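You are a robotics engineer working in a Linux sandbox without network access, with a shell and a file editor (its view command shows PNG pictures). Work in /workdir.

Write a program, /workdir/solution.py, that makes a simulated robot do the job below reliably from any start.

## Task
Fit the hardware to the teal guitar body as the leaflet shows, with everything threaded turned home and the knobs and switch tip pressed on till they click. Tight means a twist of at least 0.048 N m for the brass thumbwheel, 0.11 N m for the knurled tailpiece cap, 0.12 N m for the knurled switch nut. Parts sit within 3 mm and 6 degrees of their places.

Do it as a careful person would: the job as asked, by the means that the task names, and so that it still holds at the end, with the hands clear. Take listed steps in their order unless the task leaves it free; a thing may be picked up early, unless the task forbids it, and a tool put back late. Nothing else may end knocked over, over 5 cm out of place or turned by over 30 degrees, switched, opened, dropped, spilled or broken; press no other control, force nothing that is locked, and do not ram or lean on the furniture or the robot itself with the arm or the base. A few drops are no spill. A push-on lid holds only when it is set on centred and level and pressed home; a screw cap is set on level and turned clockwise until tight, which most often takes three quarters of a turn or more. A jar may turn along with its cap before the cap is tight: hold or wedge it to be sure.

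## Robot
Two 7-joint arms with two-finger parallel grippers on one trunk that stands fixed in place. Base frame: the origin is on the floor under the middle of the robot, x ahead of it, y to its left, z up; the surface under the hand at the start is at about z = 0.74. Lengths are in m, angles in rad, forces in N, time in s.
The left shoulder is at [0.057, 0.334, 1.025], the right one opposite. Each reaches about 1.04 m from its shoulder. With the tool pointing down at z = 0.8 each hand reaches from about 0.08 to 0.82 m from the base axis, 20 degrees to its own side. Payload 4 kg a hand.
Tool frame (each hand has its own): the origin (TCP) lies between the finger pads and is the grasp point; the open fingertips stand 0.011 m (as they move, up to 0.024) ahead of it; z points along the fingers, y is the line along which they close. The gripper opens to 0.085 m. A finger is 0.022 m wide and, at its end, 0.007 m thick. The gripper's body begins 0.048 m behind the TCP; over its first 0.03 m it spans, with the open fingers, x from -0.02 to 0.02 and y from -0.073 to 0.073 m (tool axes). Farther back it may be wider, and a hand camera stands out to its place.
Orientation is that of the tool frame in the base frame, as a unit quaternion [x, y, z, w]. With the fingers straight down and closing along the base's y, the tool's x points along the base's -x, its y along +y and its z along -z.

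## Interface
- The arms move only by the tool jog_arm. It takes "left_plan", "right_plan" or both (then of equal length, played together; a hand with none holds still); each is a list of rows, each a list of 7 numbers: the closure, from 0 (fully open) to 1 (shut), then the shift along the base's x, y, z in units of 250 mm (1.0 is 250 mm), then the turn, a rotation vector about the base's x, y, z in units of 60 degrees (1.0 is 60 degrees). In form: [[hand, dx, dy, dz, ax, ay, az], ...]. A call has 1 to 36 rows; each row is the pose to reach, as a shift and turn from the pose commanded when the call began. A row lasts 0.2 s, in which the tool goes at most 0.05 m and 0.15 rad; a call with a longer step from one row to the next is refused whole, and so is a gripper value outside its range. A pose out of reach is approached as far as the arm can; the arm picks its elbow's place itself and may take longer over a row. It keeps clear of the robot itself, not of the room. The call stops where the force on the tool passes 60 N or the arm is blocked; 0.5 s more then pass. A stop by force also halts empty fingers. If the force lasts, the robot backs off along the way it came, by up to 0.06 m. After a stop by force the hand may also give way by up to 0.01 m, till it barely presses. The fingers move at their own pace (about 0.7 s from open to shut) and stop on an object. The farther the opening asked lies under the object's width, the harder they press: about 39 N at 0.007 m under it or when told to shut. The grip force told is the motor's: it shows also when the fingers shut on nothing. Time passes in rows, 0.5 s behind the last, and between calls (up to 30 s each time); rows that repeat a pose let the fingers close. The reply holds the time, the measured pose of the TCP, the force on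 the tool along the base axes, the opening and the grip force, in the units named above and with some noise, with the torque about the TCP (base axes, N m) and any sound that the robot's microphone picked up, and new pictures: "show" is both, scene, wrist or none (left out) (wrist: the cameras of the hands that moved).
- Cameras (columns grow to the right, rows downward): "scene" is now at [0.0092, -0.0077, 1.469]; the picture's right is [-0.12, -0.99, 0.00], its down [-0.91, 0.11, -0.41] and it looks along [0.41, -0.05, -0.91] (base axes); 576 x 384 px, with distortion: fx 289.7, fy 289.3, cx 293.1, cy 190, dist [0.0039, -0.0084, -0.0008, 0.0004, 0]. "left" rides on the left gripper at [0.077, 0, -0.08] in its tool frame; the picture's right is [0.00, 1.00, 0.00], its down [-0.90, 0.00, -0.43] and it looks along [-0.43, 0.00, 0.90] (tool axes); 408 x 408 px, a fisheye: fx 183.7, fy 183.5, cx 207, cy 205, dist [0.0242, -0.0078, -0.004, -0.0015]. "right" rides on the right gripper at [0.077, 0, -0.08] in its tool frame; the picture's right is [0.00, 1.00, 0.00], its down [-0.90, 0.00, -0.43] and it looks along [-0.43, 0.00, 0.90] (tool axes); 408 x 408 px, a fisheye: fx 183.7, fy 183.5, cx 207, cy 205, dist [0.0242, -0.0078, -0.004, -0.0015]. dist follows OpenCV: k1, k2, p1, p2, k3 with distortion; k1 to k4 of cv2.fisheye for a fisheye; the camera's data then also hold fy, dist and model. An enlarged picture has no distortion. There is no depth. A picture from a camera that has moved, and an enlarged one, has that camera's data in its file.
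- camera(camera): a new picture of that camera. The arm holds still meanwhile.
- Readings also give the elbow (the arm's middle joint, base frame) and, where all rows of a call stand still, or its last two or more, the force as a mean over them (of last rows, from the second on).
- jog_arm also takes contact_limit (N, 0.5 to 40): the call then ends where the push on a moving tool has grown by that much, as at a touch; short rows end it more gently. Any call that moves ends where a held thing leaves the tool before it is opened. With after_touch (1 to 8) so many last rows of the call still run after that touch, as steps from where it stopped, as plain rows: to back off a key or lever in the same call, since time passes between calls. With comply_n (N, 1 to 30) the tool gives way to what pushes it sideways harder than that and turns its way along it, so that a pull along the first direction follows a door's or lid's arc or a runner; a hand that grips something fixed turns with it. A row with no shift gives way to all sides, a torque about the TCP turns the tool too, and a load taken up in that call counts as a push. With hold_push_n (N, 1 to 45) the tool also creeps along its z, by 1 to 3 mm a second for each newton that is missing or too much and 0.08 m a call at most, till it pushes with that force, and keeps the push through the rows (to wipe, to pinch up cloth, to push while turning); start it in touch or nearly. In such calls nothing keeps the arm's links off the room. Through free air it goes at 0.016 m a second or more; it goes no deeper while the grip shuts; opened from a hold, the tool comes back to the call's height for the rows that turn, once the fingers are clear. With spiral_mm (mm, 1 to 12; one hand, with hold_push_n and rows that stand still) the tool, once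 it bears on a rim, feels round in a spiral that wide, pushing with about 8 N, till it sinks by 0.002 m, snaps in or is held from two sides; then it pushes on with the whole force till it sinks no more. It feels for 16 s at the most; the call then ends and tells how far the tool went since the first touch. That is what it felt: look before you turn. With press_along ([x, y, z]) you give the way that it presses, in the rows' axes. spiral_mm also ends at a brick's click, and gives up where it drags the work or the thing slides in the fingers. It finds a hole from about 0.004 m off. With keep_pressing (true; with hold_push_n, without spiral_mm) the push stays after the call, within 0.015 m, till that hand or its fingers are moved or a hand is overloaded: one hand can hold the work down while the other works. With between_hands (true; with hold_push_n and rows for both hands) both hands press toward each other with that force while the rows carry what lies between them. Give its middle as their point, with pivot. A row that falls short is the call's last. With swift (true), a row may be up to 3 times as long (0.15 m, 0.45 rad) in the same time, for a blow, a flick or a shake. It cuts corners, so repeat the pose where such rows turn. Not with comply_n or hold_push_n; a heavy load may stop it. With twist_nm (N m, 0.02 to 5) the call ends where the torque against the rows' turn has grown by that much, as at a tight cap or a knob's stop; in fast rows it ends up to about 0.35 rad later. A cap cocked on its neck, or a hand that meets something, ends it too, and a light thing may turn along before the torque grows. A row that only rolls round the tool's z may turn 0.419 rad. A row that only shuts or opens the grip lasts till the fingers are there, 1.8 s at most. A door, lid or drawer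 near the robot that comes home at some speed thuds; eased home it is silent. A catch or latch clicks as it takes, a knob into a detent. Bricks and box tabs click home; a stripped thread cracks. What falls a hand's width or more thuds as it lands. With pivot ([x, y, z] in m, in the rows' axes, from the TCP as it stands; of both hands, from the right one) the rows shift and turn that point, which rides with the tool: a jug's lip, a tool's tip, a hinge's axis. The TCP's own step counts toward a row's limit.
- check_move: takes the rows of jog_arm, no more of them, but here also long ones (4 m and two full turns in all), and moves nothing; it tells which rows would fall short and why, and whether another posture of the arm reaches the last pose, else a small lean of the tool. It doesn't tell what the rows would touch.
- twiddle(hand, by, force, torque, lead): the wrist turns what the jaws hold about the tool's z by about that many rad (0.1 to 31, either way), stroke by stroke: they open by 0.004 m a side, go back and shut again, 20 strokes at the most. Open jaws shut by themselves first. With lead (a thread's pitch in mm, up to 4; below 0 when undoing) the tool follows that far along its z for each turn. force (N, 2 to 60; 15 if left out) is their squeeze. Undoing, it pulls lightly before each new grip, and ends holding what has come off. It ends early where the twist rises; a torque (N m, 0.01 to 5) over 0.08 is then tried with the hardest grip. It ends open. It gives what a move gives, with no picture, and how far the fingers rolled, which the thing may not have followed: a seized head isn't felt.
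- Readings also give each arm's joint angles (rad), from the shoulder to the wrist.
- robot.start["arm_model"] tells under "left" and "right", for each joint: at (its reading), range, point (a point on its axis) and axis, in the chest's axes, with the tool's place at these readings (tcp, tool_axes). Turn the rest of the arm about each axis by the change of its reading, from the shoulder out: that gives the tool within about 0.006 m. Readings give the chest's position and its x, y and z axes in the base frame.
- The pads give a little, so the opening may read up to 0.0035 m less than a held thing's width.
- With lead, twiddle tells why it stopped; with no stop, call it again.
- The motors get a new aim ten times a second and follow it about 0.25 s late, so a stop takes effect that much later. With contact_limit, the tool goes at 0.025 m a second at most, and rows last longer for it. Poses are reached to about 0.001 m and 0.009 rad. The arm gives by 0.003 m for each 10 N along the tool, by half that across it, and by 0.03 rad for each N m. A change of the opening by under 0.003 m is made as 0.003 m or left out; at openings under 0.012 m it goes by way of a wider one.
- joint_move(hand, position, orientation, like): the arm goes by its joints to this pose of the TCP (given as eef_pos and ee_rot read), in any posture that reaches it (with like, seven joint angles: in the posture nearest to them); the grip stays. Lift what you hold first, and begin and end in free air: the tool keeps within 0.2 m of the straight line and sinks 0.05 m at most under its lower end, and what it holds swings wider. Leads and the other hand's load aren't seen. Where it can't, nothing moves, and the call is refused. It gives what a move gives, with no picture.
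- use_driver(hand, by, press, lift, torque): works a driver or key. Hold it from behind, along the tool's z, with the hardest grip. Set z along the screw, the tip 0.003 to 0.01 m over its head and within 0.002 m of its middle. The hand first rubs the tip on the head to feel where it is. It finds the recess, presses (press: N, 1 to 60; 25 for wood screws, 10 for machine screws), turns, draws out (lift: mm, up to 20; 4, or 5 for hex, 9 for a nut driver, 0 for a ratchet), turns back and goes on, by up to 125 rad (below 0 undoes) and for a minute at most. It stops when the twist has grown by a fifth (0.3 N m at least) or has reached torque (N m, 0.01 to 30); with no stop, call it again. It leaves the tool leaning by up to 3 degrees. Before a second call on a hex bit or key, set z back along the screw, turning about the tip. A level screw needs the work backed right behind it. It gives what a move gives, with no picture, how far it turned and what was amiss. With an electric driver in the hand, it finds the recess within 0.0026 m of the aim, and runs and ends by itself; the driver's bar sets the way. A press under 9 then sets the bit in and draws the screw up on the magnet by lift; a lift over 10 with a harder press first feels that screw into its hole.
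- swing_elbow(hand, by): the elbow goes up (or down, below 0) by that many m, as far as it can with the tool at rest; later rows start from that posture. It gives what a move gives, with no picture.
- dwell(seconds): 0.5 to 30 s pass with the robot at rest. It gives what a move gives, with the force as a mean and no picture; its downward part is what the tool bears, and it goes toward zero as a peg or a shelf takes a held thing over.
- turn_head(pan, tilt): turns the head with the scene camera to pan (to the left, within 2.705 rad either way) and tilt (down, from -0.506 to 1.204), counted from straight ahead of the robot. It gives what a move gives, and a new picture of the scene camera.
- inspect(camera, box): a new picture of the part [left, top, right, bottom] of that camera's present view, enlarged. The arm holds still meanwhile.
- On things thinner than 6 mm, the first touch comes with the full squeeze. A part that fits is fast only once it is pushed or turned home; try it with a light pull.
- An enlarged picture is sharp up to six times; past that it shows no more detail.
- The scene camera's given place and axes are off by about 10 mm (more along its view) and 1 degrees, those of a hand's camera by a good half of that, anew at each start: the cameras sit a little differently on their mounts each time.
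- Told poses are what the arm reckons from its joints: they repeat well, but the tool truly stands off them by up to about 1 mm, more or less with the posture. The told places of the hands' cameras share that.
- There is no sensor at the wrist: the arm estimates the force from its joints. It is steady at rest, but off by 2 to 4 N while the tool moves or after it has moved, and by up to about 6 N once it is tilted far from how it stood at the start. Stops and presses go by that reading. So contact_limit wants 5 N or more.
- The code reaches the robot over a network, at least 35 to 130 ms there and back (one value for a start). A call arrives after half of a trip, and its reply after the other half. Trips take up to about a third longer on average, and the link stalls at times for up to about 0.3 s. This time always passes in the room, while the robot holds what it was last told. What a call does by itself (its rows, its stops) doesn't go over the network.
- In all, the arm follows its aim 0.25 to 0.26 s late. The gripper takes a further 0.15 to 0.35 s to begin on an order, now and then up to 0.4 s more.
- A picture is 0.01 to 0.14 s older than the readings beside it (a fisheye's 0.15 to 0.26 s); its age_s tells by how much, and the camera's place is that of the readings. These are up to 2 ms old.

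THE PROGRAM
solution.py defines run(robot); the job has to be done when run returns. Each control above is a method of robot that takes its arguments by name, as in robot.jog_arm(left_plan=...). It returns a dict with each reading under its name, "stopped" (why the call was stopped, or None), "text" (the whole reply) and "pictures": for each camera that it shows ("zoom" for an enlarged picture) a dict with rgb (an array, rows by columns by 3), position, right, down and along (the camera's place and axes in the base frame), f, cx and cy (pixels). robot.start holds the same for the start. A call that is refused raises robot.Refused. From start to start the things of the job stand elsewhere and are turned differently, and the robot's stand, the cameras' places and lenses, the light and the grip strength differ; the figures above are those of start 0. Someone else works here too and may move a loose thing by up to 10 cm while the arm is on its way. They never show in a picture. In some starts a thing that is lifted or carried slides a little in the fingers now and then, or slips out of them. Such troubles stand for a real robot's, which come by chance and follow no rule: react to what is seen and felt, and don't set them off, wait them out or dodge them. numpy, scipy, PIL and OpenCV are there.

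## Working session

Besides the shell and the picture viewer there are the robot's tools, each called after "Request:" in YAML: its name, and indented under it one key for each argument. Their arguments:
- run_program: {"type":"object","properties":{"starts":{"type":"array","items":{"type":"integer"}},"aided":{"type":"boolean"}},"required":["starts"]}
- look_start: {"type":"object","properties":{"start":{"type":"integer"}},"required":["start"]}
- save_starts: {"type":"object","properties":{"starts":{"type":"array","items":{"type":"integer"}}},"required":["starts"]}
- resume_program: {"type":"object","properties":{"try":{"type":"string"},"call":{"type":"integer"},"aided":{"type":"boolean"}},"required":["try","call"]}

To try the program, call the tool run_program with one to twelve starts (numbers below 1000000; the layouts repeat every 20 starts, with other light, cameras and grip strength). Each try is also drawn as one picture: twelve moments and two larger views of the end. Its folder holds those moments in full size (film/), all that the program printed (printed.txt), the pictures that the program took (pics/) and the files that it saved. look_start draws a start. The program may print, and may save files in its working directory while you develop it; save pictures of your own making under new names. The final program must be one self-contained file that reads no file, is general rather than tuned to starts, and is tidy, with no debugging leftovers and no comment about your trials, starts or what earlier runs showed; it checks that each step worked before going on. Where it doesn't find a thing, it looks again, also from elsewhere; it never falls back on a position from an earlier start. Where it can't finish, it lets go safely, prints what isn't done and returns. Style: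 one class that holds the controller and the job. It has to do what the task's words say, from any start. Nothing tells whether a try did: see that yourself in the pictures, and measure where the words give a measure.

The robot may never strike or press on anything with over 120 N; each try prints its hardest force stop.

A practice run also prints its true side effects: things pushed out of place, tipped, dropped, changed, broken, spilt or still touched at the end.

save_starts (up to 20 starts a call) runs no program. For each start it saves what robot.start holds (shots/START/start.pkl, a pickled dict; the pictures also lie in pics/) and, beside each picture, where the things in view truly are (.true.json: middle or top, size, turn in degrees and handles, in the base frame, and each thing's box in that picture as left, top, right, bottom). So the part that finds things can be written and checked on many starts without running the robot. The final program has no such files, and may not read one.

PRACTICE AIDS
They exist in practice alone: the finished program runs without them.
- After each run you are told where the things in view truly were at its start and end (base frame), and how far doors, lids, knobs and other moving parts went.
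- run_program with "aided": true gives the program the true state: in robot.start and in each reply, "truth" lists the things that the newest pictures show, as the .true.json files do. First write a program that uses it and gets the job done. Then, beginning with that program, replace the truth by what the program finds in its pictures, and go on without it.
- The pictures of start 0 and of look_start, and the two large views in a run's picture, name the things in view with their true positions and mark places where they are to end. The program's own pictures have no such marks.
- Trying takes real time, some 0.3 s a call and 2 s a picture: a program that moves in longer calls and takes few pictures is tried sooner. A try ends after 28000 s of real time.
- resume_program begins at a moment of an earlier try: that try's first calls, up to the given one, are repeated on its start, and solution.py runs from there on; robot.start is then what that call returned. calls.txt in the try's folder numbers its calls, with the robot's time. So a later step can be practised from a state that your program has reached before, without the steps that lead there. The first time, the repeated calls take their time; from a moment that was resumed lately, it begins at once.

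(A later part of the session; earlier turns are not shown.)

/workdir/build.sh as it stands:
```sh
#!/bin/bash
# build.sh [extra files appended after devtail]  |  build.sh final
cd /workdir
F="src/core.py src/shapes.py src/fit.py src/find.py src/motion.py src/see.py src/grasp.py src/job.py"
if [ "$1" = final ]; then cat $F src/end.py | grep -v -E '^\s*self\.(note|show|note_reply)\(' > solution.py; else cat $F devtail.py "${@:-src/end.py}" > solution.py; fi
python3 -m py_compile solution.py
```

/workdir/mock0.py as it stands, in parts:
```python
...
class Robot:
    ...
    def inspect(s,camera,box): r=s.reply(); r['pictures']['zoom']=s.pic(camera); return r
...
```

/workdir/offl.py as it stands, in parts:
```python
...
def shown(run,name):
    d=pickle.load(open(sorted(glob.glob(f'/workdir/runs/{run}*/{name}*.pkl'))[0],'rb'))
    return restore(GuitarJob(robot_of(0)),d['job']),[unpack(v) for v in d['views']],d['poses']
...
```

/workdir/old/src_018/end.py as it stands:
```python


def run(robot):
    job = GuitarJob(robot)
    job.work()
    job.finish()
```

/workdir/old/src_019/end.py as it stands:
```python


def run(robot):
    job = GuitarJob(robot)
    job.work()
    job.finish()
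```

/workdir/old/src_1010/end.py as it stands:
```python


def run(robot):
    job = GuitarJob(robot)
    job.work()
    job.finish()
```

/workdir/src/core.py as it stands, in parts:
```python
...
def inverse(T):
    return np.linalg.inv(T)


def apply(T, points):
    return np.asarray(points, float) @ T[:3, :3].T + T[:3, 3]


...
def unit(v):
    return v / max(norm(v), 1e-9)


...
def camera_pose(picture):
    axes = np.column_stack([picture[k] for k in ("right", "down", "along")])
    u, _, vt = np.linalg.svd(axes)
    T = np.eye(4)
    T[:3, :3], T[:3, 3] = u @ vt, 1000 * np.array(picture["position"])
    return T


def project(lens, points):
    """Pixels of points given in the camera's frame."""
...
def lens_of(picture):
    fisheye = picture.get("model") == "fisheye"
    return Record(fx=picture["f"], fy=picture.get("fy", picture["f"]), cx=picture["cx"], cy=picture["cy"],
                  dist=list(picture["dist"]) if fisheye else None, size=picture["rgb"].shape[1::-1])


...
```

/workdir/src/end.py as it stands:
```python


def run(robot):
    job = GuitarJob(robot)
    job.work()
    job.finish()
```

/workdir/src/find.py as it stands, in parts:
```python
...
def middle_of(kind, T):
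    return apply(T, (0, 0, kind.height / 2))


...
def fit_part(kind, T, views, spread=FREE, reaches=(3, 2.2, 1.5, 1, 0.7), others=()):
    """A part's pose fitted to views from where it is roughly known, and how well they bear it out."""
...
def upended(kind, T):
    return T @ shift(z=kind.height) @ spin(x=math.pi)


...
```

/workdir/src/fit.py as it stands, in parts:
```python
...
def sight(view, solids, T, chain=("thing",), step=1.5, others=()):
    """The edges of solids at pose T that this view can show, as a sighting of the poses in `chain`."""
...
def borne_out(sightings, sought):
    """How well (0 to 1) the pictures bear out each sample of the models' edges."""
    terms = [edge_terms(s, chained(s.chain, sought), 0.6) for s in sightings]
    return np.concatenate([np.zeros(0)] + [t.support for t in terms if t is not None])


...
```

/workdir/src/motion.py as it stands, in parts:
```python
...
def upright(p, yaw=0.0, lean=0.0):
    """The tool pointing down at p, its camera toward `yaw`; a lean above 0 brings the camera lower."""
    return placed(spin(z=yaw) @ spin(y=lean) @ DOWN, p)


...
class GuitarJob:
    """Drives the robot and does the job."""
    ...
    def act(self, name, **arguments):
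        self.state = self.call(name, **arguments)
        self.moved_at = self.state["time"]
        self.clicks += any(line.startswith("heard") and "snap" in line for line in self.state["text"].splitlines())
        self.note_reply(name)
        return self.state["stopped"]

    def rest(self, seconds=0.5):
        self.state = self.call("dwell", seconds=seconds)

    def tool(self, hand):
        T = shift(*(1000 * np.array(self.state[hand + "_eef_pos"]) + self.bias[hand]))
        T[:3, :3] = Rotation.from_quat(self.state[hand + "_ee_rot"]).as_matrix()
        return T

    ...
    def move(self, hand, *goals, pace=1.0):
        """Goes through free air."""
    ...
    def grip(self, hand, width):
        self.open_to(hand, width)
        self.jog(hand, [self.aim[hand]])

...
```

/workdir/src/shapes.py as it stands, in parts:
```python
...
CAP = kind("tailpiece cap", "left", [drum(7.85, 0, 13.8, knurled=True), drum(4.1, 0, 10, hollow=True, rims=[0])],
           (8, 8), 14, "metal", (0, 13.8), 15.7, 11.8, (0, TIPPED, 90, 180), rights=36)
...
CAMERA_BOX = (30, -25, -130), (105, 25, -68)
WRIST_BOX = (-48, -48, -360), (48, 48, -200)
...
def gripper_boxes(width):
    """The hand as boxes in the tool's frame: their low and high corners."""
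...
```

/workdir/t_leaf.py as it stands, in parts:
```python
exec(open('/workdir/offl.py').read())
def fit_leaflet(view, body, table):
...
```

View /tmp/m.png

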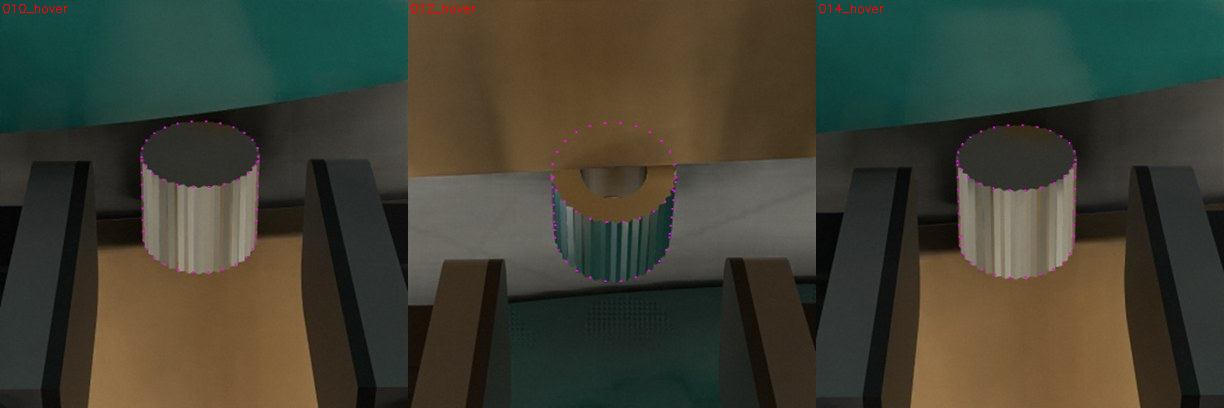

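```bash
cd /workdir && cat > /tmp/t.py <<'E'
exec(open('/workdir/offl.py').read())
for name in ('010','012','014'):
    j,views,poses=shown('022_start16',name)
    T=poses[0]
    for start in (T,upended(CAP,T)):
        f=fit_part(CAP,start,views,(1,1,1,.05,.05,.05),(1.5,1,.7))[0]
        b=borne_out([sight(v,CAP.solids,f,step=1.2) for v in views],{'thing':f})
        print(name,len(b),(b-.5).sum(),b.mean(),middle_of(CAP,f)-middle_of(CAP,T),f[:3,2],np.round(b*9).astype(int).tolist().__repr__().replace(', ',''))
E
python3 /tmp/t.py
```

```text
010 84 40.699617895723094 0.9845192606633701 [-0.02 -0.39  0.58] [-0.08 -1.   -0.01] [999999999999999999998988999999999999999988999999999999999999999999999999899999999998]
010 144 49.88438387651854 0.8464193324758232 [ 0.02 -0.32  0.76] [0.08 1.   0.01] [999999999999999999998899999999999999987998999999999999999999992021324300020330020099999989999899999999998888888888888899999999999999998888877777]
012 83 21.839076660444054 0.7631214055475187 [0.05 1.09 0.67] [0.08 1.   0.  ] [99998499988899999999977999989999998999889044223310010011000239999999999699999999978]
012 103 23.953974378441004 0.7325628580431165 [0.02 0.78 0.62] [-0.08 -1.   -0.01] [3210111001001332244098899999999998799977999999999888999479999043544412099887978998699999999979999999999]
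014 124 55.07350349097304 0.9441411571852666 [-0.02 -0.66  0.97] [-0.08 -1.   -0.01] [9999999999999999999989988999999999999999799999999999999999999999999999998999999999997767777778988888998988888888888888888890]
014 144 48.53767955281843 0.8370672191167947 [ 0.01 -0.5   1.03] [0.08 1.   0.01] [999999999999999999998799999999999999988998999999999999999999991202243210010010100099999999999899999999998888888888888888899889999999998887777777]
```

```bash
cd /workdir && ls runs/023_start2 runs/023_start2/film; cat exp12.py; cat runs/023_start2/printed.txt | tail -20
```

```text
runs/023_start2:
calls.txt
film
film.png
log.txt
printed.txt
solution.py

runs/023_start2/film:
00_0s.png
01_6s.png
02_12s.png
03_12s.png
04_18s.png
05_24s.png
06_32s.png
07_40s.png
08_46s.png
09_46s.png
10_56s.png
11_61s.png
def run(robot):
    j=GuitarJob.__new__(GuitarJob); j.robot,j.state=robot,robot.start; h='right'; j.bias={h:np.zeros(3)}; j.clicks=0
    j.aim={h:j.tool(h)}; j.closure={h:1.0}; j.held={h:None}
    def say(tag):
        j.rest(0.5); print(tag,j.tool(h)[:3,3].round(1),(j.tool(h)[:3,3]-j.aim[h][:3,3]).round(1),np.degrees(turn_of(j.tool(h)@inverse(j.aim[h]))).round(1),j.state[h+'_ft_force'],j.state[h+'_torque'],j.state[h+'_joint angles'])
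    say('start')
    r=robot.turn_head(pan=-0.75,tilt=0.9); p=r['pictures']['scene']; u=project(lens_of(p),apply(inverse(camera_pose(p)),j.tool(h)[:3,3]))
    box=[int(v) for v in (u[0]-60,u[1]-50,u[0]+60,u[1]+50)]
    def snap(n): cv2.imwrite(f's{n}.jpg',robot.inspect(camera='scene',box=box)['pictures']['zoom']['rgb'][:,:,::-1])
    snap(0); j.grip(h,18); say('open'); snap(1)
    for i in range(5):
        j.jog(h,[j.aim[h]@shift(z=-5)]); say('back')
    snap(2)
    for i in range(3):
        j.jog(h,[shift(z=25)@j.aim[h]]); say('up')
    snap(3)
start [ 505.4 -400.4  769.3] [0. 0. 0.] [ 0. -0.  0.] [-1.0, 2.6, 9.7] [0.56, 0.32, -0.06] [1.281, 1.555, 1.117, 2.15, -0.733, 0.131, -1.14]
Traceback (most recent call last):
  File "solution.py", line 2067, in run
    r=robot.turn_head(pan=-0.75,tilt=0.9); p=r['pictures']['scene']; u=project(lens_of(p),apply(inverse(camera_pose(p)),j.tool(h)[:3,3]))
Refused: no such method
```

```bash
cd /workdir && cat > exp13.py <<'E'
def run(robot):
    j=GuitarJob(robot); h='right'
    j.move('left',upright((400,450,1080)))
    p=robot.start['pictures']['scene']; C=camera_pose(p)
    spot=np.array([400,90,980.]); y=unit(spot+(0,-100,0)-C[:3,3]); z=unit(np.array([0,1.,0])-y*y[1]); x=np.cross(y,z)
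    for n,(sx,w) in enumerate(((1,16),)):
        T=np.eye(4); T[:3,:3]=np.c_[sx*x,sx*y,z]; T[:3,3]=spot
        j.grip(h,w)
        j.act('joint_move',hand=h,position=(spot/1000).tolist(),orientation=Rotation.from_matrix(T[:3,:3]).as_quat().tolist()); j.rest(1)
        u=project(lens_of(p),apply(inverse(C)@j.tool(h),(0,0,-110)))
        q=robot.inspect(camera='scene',box=[int(v) for v in (u[0]-85,u[1]-60,u[0]+85,u[1]+60)])['pictures']['zoom']
        im=cv2.resize(q['rgb'][:,:,::-1],None,fx=2,fy=2,interpolation=cv2.INTER_CUBIC); M=inverse(camera_pose(q))@j.tool(h)
        for lo,hi in [*gripper_boxes(w),CAMERA_BOX,WRIST_BOX]:
            P=project(lens_of(q),apply(M,[(lo[0],0,lo[2]),(hi[0],0,lo[2]),(hi[0],0,hi[2]),(lo[0],0,hi[2])]))*2
            cv2.polylines(im,[np.int32(P)],True,(255,0,255),1)
        cv2.imwrite(f'side{n}.jpg',im)
E
./build.sh exp13.py
```

```text
(no output)
```

Request:
run_program:
  starts: [0]

```text
start 0: the program ran to its end; ended at 17 s after 6 calls; force stops 0; side effects: none; picture: runs/024_start0/film.png
truly, at the start (base frame, m): teal guitar body middle [0.465, -0.015, 0.774], turned -90.0 degrees; grey foam pad middle [0.405, -0.308, 0.754], turned 0.0 degrees; silver neck pickup middle [0.486, -0.323, 0.762], turned 0.0 degrees; cream pickup ring middle [0.61, -0.304, 0.752], turned 163.0 degrees; grey foam pad middle [0.386, -0.475, 0.751], turned 126.0 degrees; black bridge pickup middle [0.483, -0.492, 0.754], turned 99.0 degrees; cream pickup ring middle [0.589, -0.452, 0.752], turned -140.0 degrees; saddle bridge middle [0.505, 0.36, 0.754], turned 0.0 degrees; tailpiece bar middle [0.607, 0.379, 0.755], turned 92.0 degrees; round jack plate middle [0.599, 0.271, 0.761], turned 66.0 degrees; cream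 switch washer middle [0.335, -0.29, 0.756], turned 180.0 degrees; brass thumbwheel middle [0.43, 0.405, 0.757], turned 180.0 degrees; knurled tailpiece cap middle [0.488, 0.234, 0.755], turned -131.0 degrees; brass thumbwheel middle [0.43, 0.355, 0.757], turned 180.0 degrees; knurled tailpiece cap middle [0.474, 0.301, 0.755], turned -26.0 degrees; black volume knob middle [0.556, 0.439, 0.753], turned -9.0 degrees
truly, at the end (base frame, m): teal guitar body middle [0.465, -0.015, 0.774], turned -90.0 degrees; grey foam pad middle [0.405, -0.308, 0.754], turned 0.0 degrees; silver neck pickup middle [0.486, -0.323, 0.762], turned 0.0 degrees; cream pickup ring middle [0.61, -0.304, 0.752], turned 163.0 degrees; grey foam pad middle [0.386, -0.475, 0.751], turned 126.0 degrees; black bridge pickup middle [0.483, -0.492, 0.754], turned 99.0 degrees; cream pickup ring middle [0.589, -0.452, 0.752], turned -140.0 degrees; saddle bridge middle [0.505, 0.36, 0.754], turned 0.0 degrees; tailpiece bar middle [0.607, 0.379, 0.755], turned 92.0 degrees; round jack plate middle [0.599, 0.271, 0.761], turned 66.0 degrees; cream switch washer middle [0.335, -0.29, 0.756], turned 180.0 degrees; brass thumbwheel middle [0.43, 0.405, 0.757], turned 180.0 degrees; knurled tailpiece cap middle [0.488, 0.234, 0.755], turned -131.0 degrees; brass thumbwheel middle [0.43, 0.355, 0.757], turned 180.0 degrees; knurled tailpiece cap middle [0.474, 0.301, 0.755], turned -26.0 degrees; black volume knob middle [0.556, 0.439, 0.753], turned -9.0 degrees
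```

View /workdir/runs/024_start0/side0.jpg

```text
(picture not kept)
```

```bash
cd /workdir && grep -n -B6 -A6 "fell" runs/022_start6/log.txt | cut -c1-260 | head -50; grep -n "setting down\|touched down" runs/022_start*/log.txt | cut -c1-250 | sed 's/runs.022_//; s/log.txt:[0-9]*:.[0-9]*s [0-9]*r//' | head -60
```

```text
115-[400s 462r #248] over entry [-0.28 -0.03 -3.04  0.04 -0.04 -0.18] yaw 1.04
116-[401s 464r #249] lowered 0 foot 2.64 wanted 7.40 [ 0.24 -0.22] [0.1, -0.6, 0.4] 18.70
117-[405s 472r #251] lowered 1.20 foot 3.14 wanted 7.40 [0.14 0.28] [0.5, 0.3, -1.7] 18.70
118-[405s 472r #251] SETBACK the switch nut slides over its thread and must be turned over 
119-[409s 477r #253] setting down switch nut lean 68.18 tilt 111.60 fall 3.01 yaw, tip 2.09 [ 0.13 -1.18  0.  ] [ 547.38 -286.78  769.1 ] cost 17.17
120-[418s 489r #255] touched down -0.03 [-0.518, 1.7, -1.204, 0.618, 0.342, 1.922, 1.988] 18.70 [-2.0, -0.3, 3.5]
121:[425s 496r #259] SETBACK the right arm fell 223 mm short 
122-[436s 503r #264] unwound [-0.525, 1.356, -0.833, 0.614, -0.159, 2.049, 1.962] [-0.106, 0.279, -0.468, 1.587, 0.126, 1.309, 0.185]
123-[445s 512r #270] examined switch nut [ 535.37 -269.97  757.72] [-0.3  -0.04  0.99] tilt 90.00 fit 0.34 colour 0.00
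124-[445s 512r #270]   -> 039_examine
125-[445s 512r #270] SETBACK the switch nut isn't where it was expected 
126-[459s 527r #281] found switch nut [ 531.47 -262.74  749.48] tilt 180.00 fit 0.81 effort 1
127-[459s 527r #281]   -> 040_search
start0/ #61] setting down switch washer lean 0.72 tilt 11.53 fall 0.00 yaw, tip 0.00 [ 0.   -0.01  0.  ] [ 478.44 -419.62  772.04] cost 4.09
start0/ #63] touched down -0.16 [-0.464, 0.719, -0.358, 1.92, 0.433, 0.564, -0.182] 30.00 [1.1, -1.7, 1.2]
start1/ #557] setting down pickup ring lean 0.23 tilt 0.00 fall 0.00 yaw, tip 0.52 [ 0. -0.  0.] [ 560.28 -169.42  775.45] cost 13.83
start1/ #559] touched down 0.03 [0.539, 0.84, 0.389, 1.573, -0.403, 0.806, 0.541] 46.90 [0.4, -2.5, 2.5]
start15/ #49] setting down black knob lean 68.18 tilt 9.80 fall 0.00 yaw, tip -1.83 [-0.   -1.19 -0.  ] [363.57 484.5  768.04] cost 5.73
start15/ #52] touched down 1.31 [-1.319, 1.597, -1.089, 1.262, 0.367, 1.684, 2.133] 23.50 [-4.6, -3.2, -1.0]
start15/ #367] setting down switch washer lean 0.00 tilt 11.91 fall 0.04 yaw, tip 0.52 [-0. -0.  0.] [ 381.23 -220.46  771.95] cost 11.00
start15/ #369] touched down 0.35 [0.684, 0.614, 0.485, 2.218, -0.661, 0.45, 0.857] 29.70 [-0.5, 2.3, 3.5]
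start16/ #110] setting down tailpiece cap lean 68.18 tilt 22.20 fall 0.00 yaw, tip -1.57 [ 0.   -1.19 -0.  ] [560.5  456.16 770.27] cost 1.45
start16/ #112] touched down 1.12 [-0.764, 1.417, -0.19, 0.888, -0.661, 1.709, 2.442] 15.90 [-1.4, 3.7, 2.6]
start2/ #16] setting down switch tip lean 0.00 tilt 90.09 fall 0.40 yaw, tip 0.26 [-0.  0. -0.] [ 539.46 -356.91  773.38] cost 0.39
start2/ #18] touched down -0.43 [-0.33, 0.812, -0.433, 1.716, 0.48, 0.721, -0.089] 9.20 [1.0, 0.9, 0.3]
start2/ #32] setting down switch tip lean 68.18 tilt 9.75 fall 1.84 yaw, tip -1.05 [-0.   -1.19 -0.  ] [ 504.24 -401.01  767.4 ] cost 6.10
start2/ #35] touched down 1.90 [1.281, 1.555, 1.117, 2.15, -0.733, 0.131, -1.14] 9.20 [-1.0, 2.7, 9.8]
start2/ #172] setting down tailpiece cap lean 68.18 tilt 21.95 fall 0.00 yaw, tip -1.57 [ 0.   -1.19 -0.  ] [623.73 341.4  770.65] cost 2.65
start2/ #174] touched down 1.76 [-0.452, 1.372, 0.087, 0.972, -1.037, 1.66, 2.48] 16.00 [-0.7, -0.7, 4.4]
start3/ #660] setting down switch washer lean 4.22 tilt 19.69 fall 0.00 yaw, tip 0.52 [-0.    0.07  0.  ] [ 506.3  -261.69  772.3 ] cost 0.16
start3/ #662] touched down 0.02 [0.44, 0.777, 0.426, 1.766, -0.391, 0.756, 0.71] 29.20 [-1.7, -0.1, 2.7]
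start3/ #873] setting down switch washer lean 40.11 tilt 49.91 fall 0.00 yaw, tip 1.83 [ 0.  -0.7  0. ] [ 532.77 -272.47  773.42] cost 1.12
start3/ #875] touched down 1.00 [-0.405, 1.009, -0.264, 1.489, -0.442, 1.068, 2.354] 29.90 [-2.1, -0.5, 2.9]
start4/ #25] setting down thumbwheel lean 29.79 tilt 149.58 fall 2.21 yaw, tip 2.09 [-0.    0.52  0.  ] [455.78 377.9  775.31] cost 2.72
start4/ #28] touched down -1.09 [-0.077, 0.787, 0.627, 2.157, -1.349, 0.983, -0.351] 17.10 [-1.3, -0.5, 0.8]
start4/ #48] setting down thumbwheel lean 60.16 tilt 95.78 fall 8.10 yaw, tip -1.57 [-0.   -1.05 -0.  ] [461.16 392.97 769.9 ] cost 6.04
start4/ #50] touched down -0.10 [-1.182, 1.393, -0.911, 1.527, 0.077, 1.124, 2.079] 17.10 [-1.9, 0.4, 2.2]
start4/ #72] setting down thumbwheel lean 31.04 tilt 34.92 fall 0.00 yaw, tip -1.05 [-0.   -0.54 -0.  ] [537.11 455.61 775.28] cost 4.98
start4/ #74] touched down 1.71 [-0.766, 0.855, -0.272, 1.751, -0.569, 0.665, 2.098] 18.00 [-1.9, 0.1, 6.7]
start4/ #109] setting down thumbwheel lean 29.79 tilt 150.04 fall 3.33 yaw, tip 2.36 [-0.07  0.52 -0.  ] [532.06 455.85 776.31] cost 5.58
start4/ #112] touched down -0.42 [-0.175, 0.815, 0.571, 1.99, -1.431, 0.899, -0.571] 17.70 [-0.2, 0.5, -0.9]
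start4/ #127] setting down thumbwheel lean 60.16 tilt 95.87 fall 7.79 yaw, tip -1.31 [ 0.   -1.05  0.  ] [534.96 471.71 769.9 ] cost 7.84
start4/ #129] touched down -0.30 [-1.107, 1.316, -0.649, 1.325, -0.298, 1.162, 2.232] 17.10 [-2.0, -1.3, 1.6]
start4/ #145] setting down thumbwheel lean 36.10 tilt 41.81 fall 1.08 yaw, tip -1.57 [-0.   -0.63 -0.  ] [441.15 419.05 774.78] cost 8.43
start4/ #147] touched down 0.51 [-0.974, 0.953, -0.557, 1.77, -0.11, 0.859, 2.206] 18.00 [0.3, 0.0, 5.0]
start4/ #246] setting down tailpiece cap lean 56.15 tilt 33.86 fall 0.56 yaw, tip -1.83 [ 0.   -0.98 -0.  ] [405.42 384.49 771.06] cost 7.97
start4/ #248] touched down 1.80 [-0.724, 1.082, -0.141, 1.599, -0.463, 1.316, 2.761] 15.10 [-0.5, -0.6, 5.3]
start5/ #394] setting down pickup ring lean 0.35 tilt 0.00 fall 0.00 yaw, tip 0.26 [-0.   -0.01 -0.  ] [ 540.25 -400.08  771.02] cost 9.79
start5/ #396] touched down 0.55 [-0.188, 0.766, -0.063, 1.716, 0.07, 0.656, 0.354] 46.90 [-0.9, 1.7, 4.4]
start5/ #453] setting down pickup ring lean 0.21 tilt 0.00 fall 0.00 yaw, tip 0.26 [-0. -0. -0.] [ 696.05 -335.66  771.82] cost 8.04
start5/ #455] touched down 0.43 [-0.024, 1.037, -0.031, 1.059, 0.033, 1.04, 0.251] 47.30 [-0.1, -1.6, 5.5]
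start5/ #511] setting down pickup ring lean 0.11 tilt 0.00 fall 0.00 yaw, tip 0.26 [ 0. -0. -0.] [ 680.88 -299.71  771.46] cost 11.27
start5/ #513] touched down -0.02 [0.003, 1.011, -0.093, 1.129, 0.091, 1.004, 0.155] 46.90 [0.6, 2.2, 5.1]
start6/ #53] setting down switch nut lean 68.18 tilt 99.84 fall 0.75 yaw, tip -1.05 [-0.   -1.19 -0.  ] [ 407.28 -335.57  767.39] cost 17.47
start6/ #55] touched down 0.43 [1.662, 1.625, 1.098, 2.225, -0.571, 0.396, -1.491] 19.10 [2.8, 0.3, 1.6]
start6/ #77] setting down switch nut lean 36.10 tilt 41.96 fall 0.00 yaw, tip 1.57 [ 0.   -0.63  0.  ] [ 555.56 -299.57  775.02] cost 11.34
start6/ #79] touched down -0.51 [-0.859, 1.281, -1.119, 1.569, 0.559, 0.894, 1.374] 19.60 [-1.3, -1.3, 1.6]
start6/ #150] setting down switch nut lean 3.20 tilt 176.73 fall 0.15 yaw, tip 1.31 [-0.05 -0.01 -0.  ] [ 534.91 -309.76  774.19] cost 11.20
start6/ #152] touched down -0.58 [-0.356, 0.836, -0.632, 1.792, 0.754, 0.709, 0.614] 19.10 [0.4, 0.4, 0.5]
start6/ #166] setting down switch nut lean 68.18 tilt 99.82 fall 1.37 yaw, tip -1.31 [ 0.   -1.19 -0.  ] [ 331.92 -334.85  767.33] cost 18.36
start6/ #169] touched down 2.42 [1.641, 1.47, 0.974, 2.187, -0.267, 0.642, -1.937] 19.60 [2.3, 0.5, 11.4]
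start6/ #202] setting down switch nut lean 68.18 tilt 99.84 fall 1.07 yaw, tip -1.31 [-0.   -1.19 -0.  ] [ 331.83 -334.54  767.33] cost 18.37
start6/ #205] touched down 3.19 [1.082, 1.134, 0.195, 2.162, -2.304, -0.929, 0.005] 19.60 [2.4, 1.4, 10.1]
start6/ #253] setting down switch nut lean 68.18 tilt 111.60 fall 3.01 yaw, tip 2.09 [ 0.13 -1.18  0.  ] [ 547.38 -286.78  769.1 ] cost 17.17
start6/ #255] touched down -0.03 [-0.518, 1.7, -1.204, 0.618, 0.342, 1.922, 1.988] 18.70 [-2.0, -0.3, 3.5]
start6/ #314] setting down switch nut lean 68.18 tilt 99.85 fall 1.21 yaw, tip -1.31 [-0.   -1.19 -0.  ] [ 331.71 -334.1   767.33] cost 18.38
start6/ #316] touched down 2.00 [1.766, 1.691, 1.194, 2.182, -0.654, 0.808, -1.517] 19.10 [4.5, 0.5, 6.1]
start6/ #367] setting down switch nut lean 27.12 tilt 38.75 fall 0.05 yaw, tip 1.57 [-0.   -0.47  0.  ] [ 436.32 -321.72  775.33] cost 10.34
start6/ #370] touched down -1.22 [-0.991, 1.065, -1.044, 1.997, 0.672, 0.668, 1.222] 18.50 [-0.4, 0.2, 1.7]
start6/ #514] setting down switch tip lean 7.01 tilt 94.75 fall 0.00 yaw, tip -1.83 [-0.    0.12 -0.  ] [ 536.55 -286.17  774.6 ] cost 9.35
start6/ #516] touched down -0.01 [0.106, 0.738, 0.145, 1.778, -0.368, 0.634, -1.539] 9.20 [0.0, 0.1, -0.5]
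start6/ #531] setting down switch tip lean 68.18 tilt 9.88 fall 1.33 yaw, tip -1.57 [-0.   -1.19 -0.  ] [ 377.05 -314.58  767.45] cost 15.26
start6/ #534] touched down 0.00 [1.545, 1.834, 1.422, 1.84, -0.668, 1.246, -1.517] 9.20 [2.9, 1.9, 2.2]
```

```bash
cd /workdir && sed -n 254,264p runs/022_start6/calls.txt | cut -c1-300; grep -h -o "joint.*\|\[[-0-9., ]*\]" runs/022_start*/log.txt | python3 -c "
import sys,re
v=[]
for l in sys.stdin:
    a=re.findall(r'-?[\d.]+',l)
    if len(a)==7 and ',' in l: v.append(float(a[3]))
print(sorted(v)[:10])"
```

```text
254 408.9 s jog_arm
255 415.5 s jog_arm
256 417.5 s jog_arm
257 418.8 s jog_arm
258 420.2 s jog_arm
259 422.4 s jog_arm
260 424.6 s jog_arm
261 426.8 s dwell
262 428.0 s jog_arm
263 429.3 s jog_arm
264 430.9 s jog_arm
[0.614, 0.618, 0.726, 0.81, 0.857, 0.888, 0.89, 0.916, 0.967, 0.972]
```

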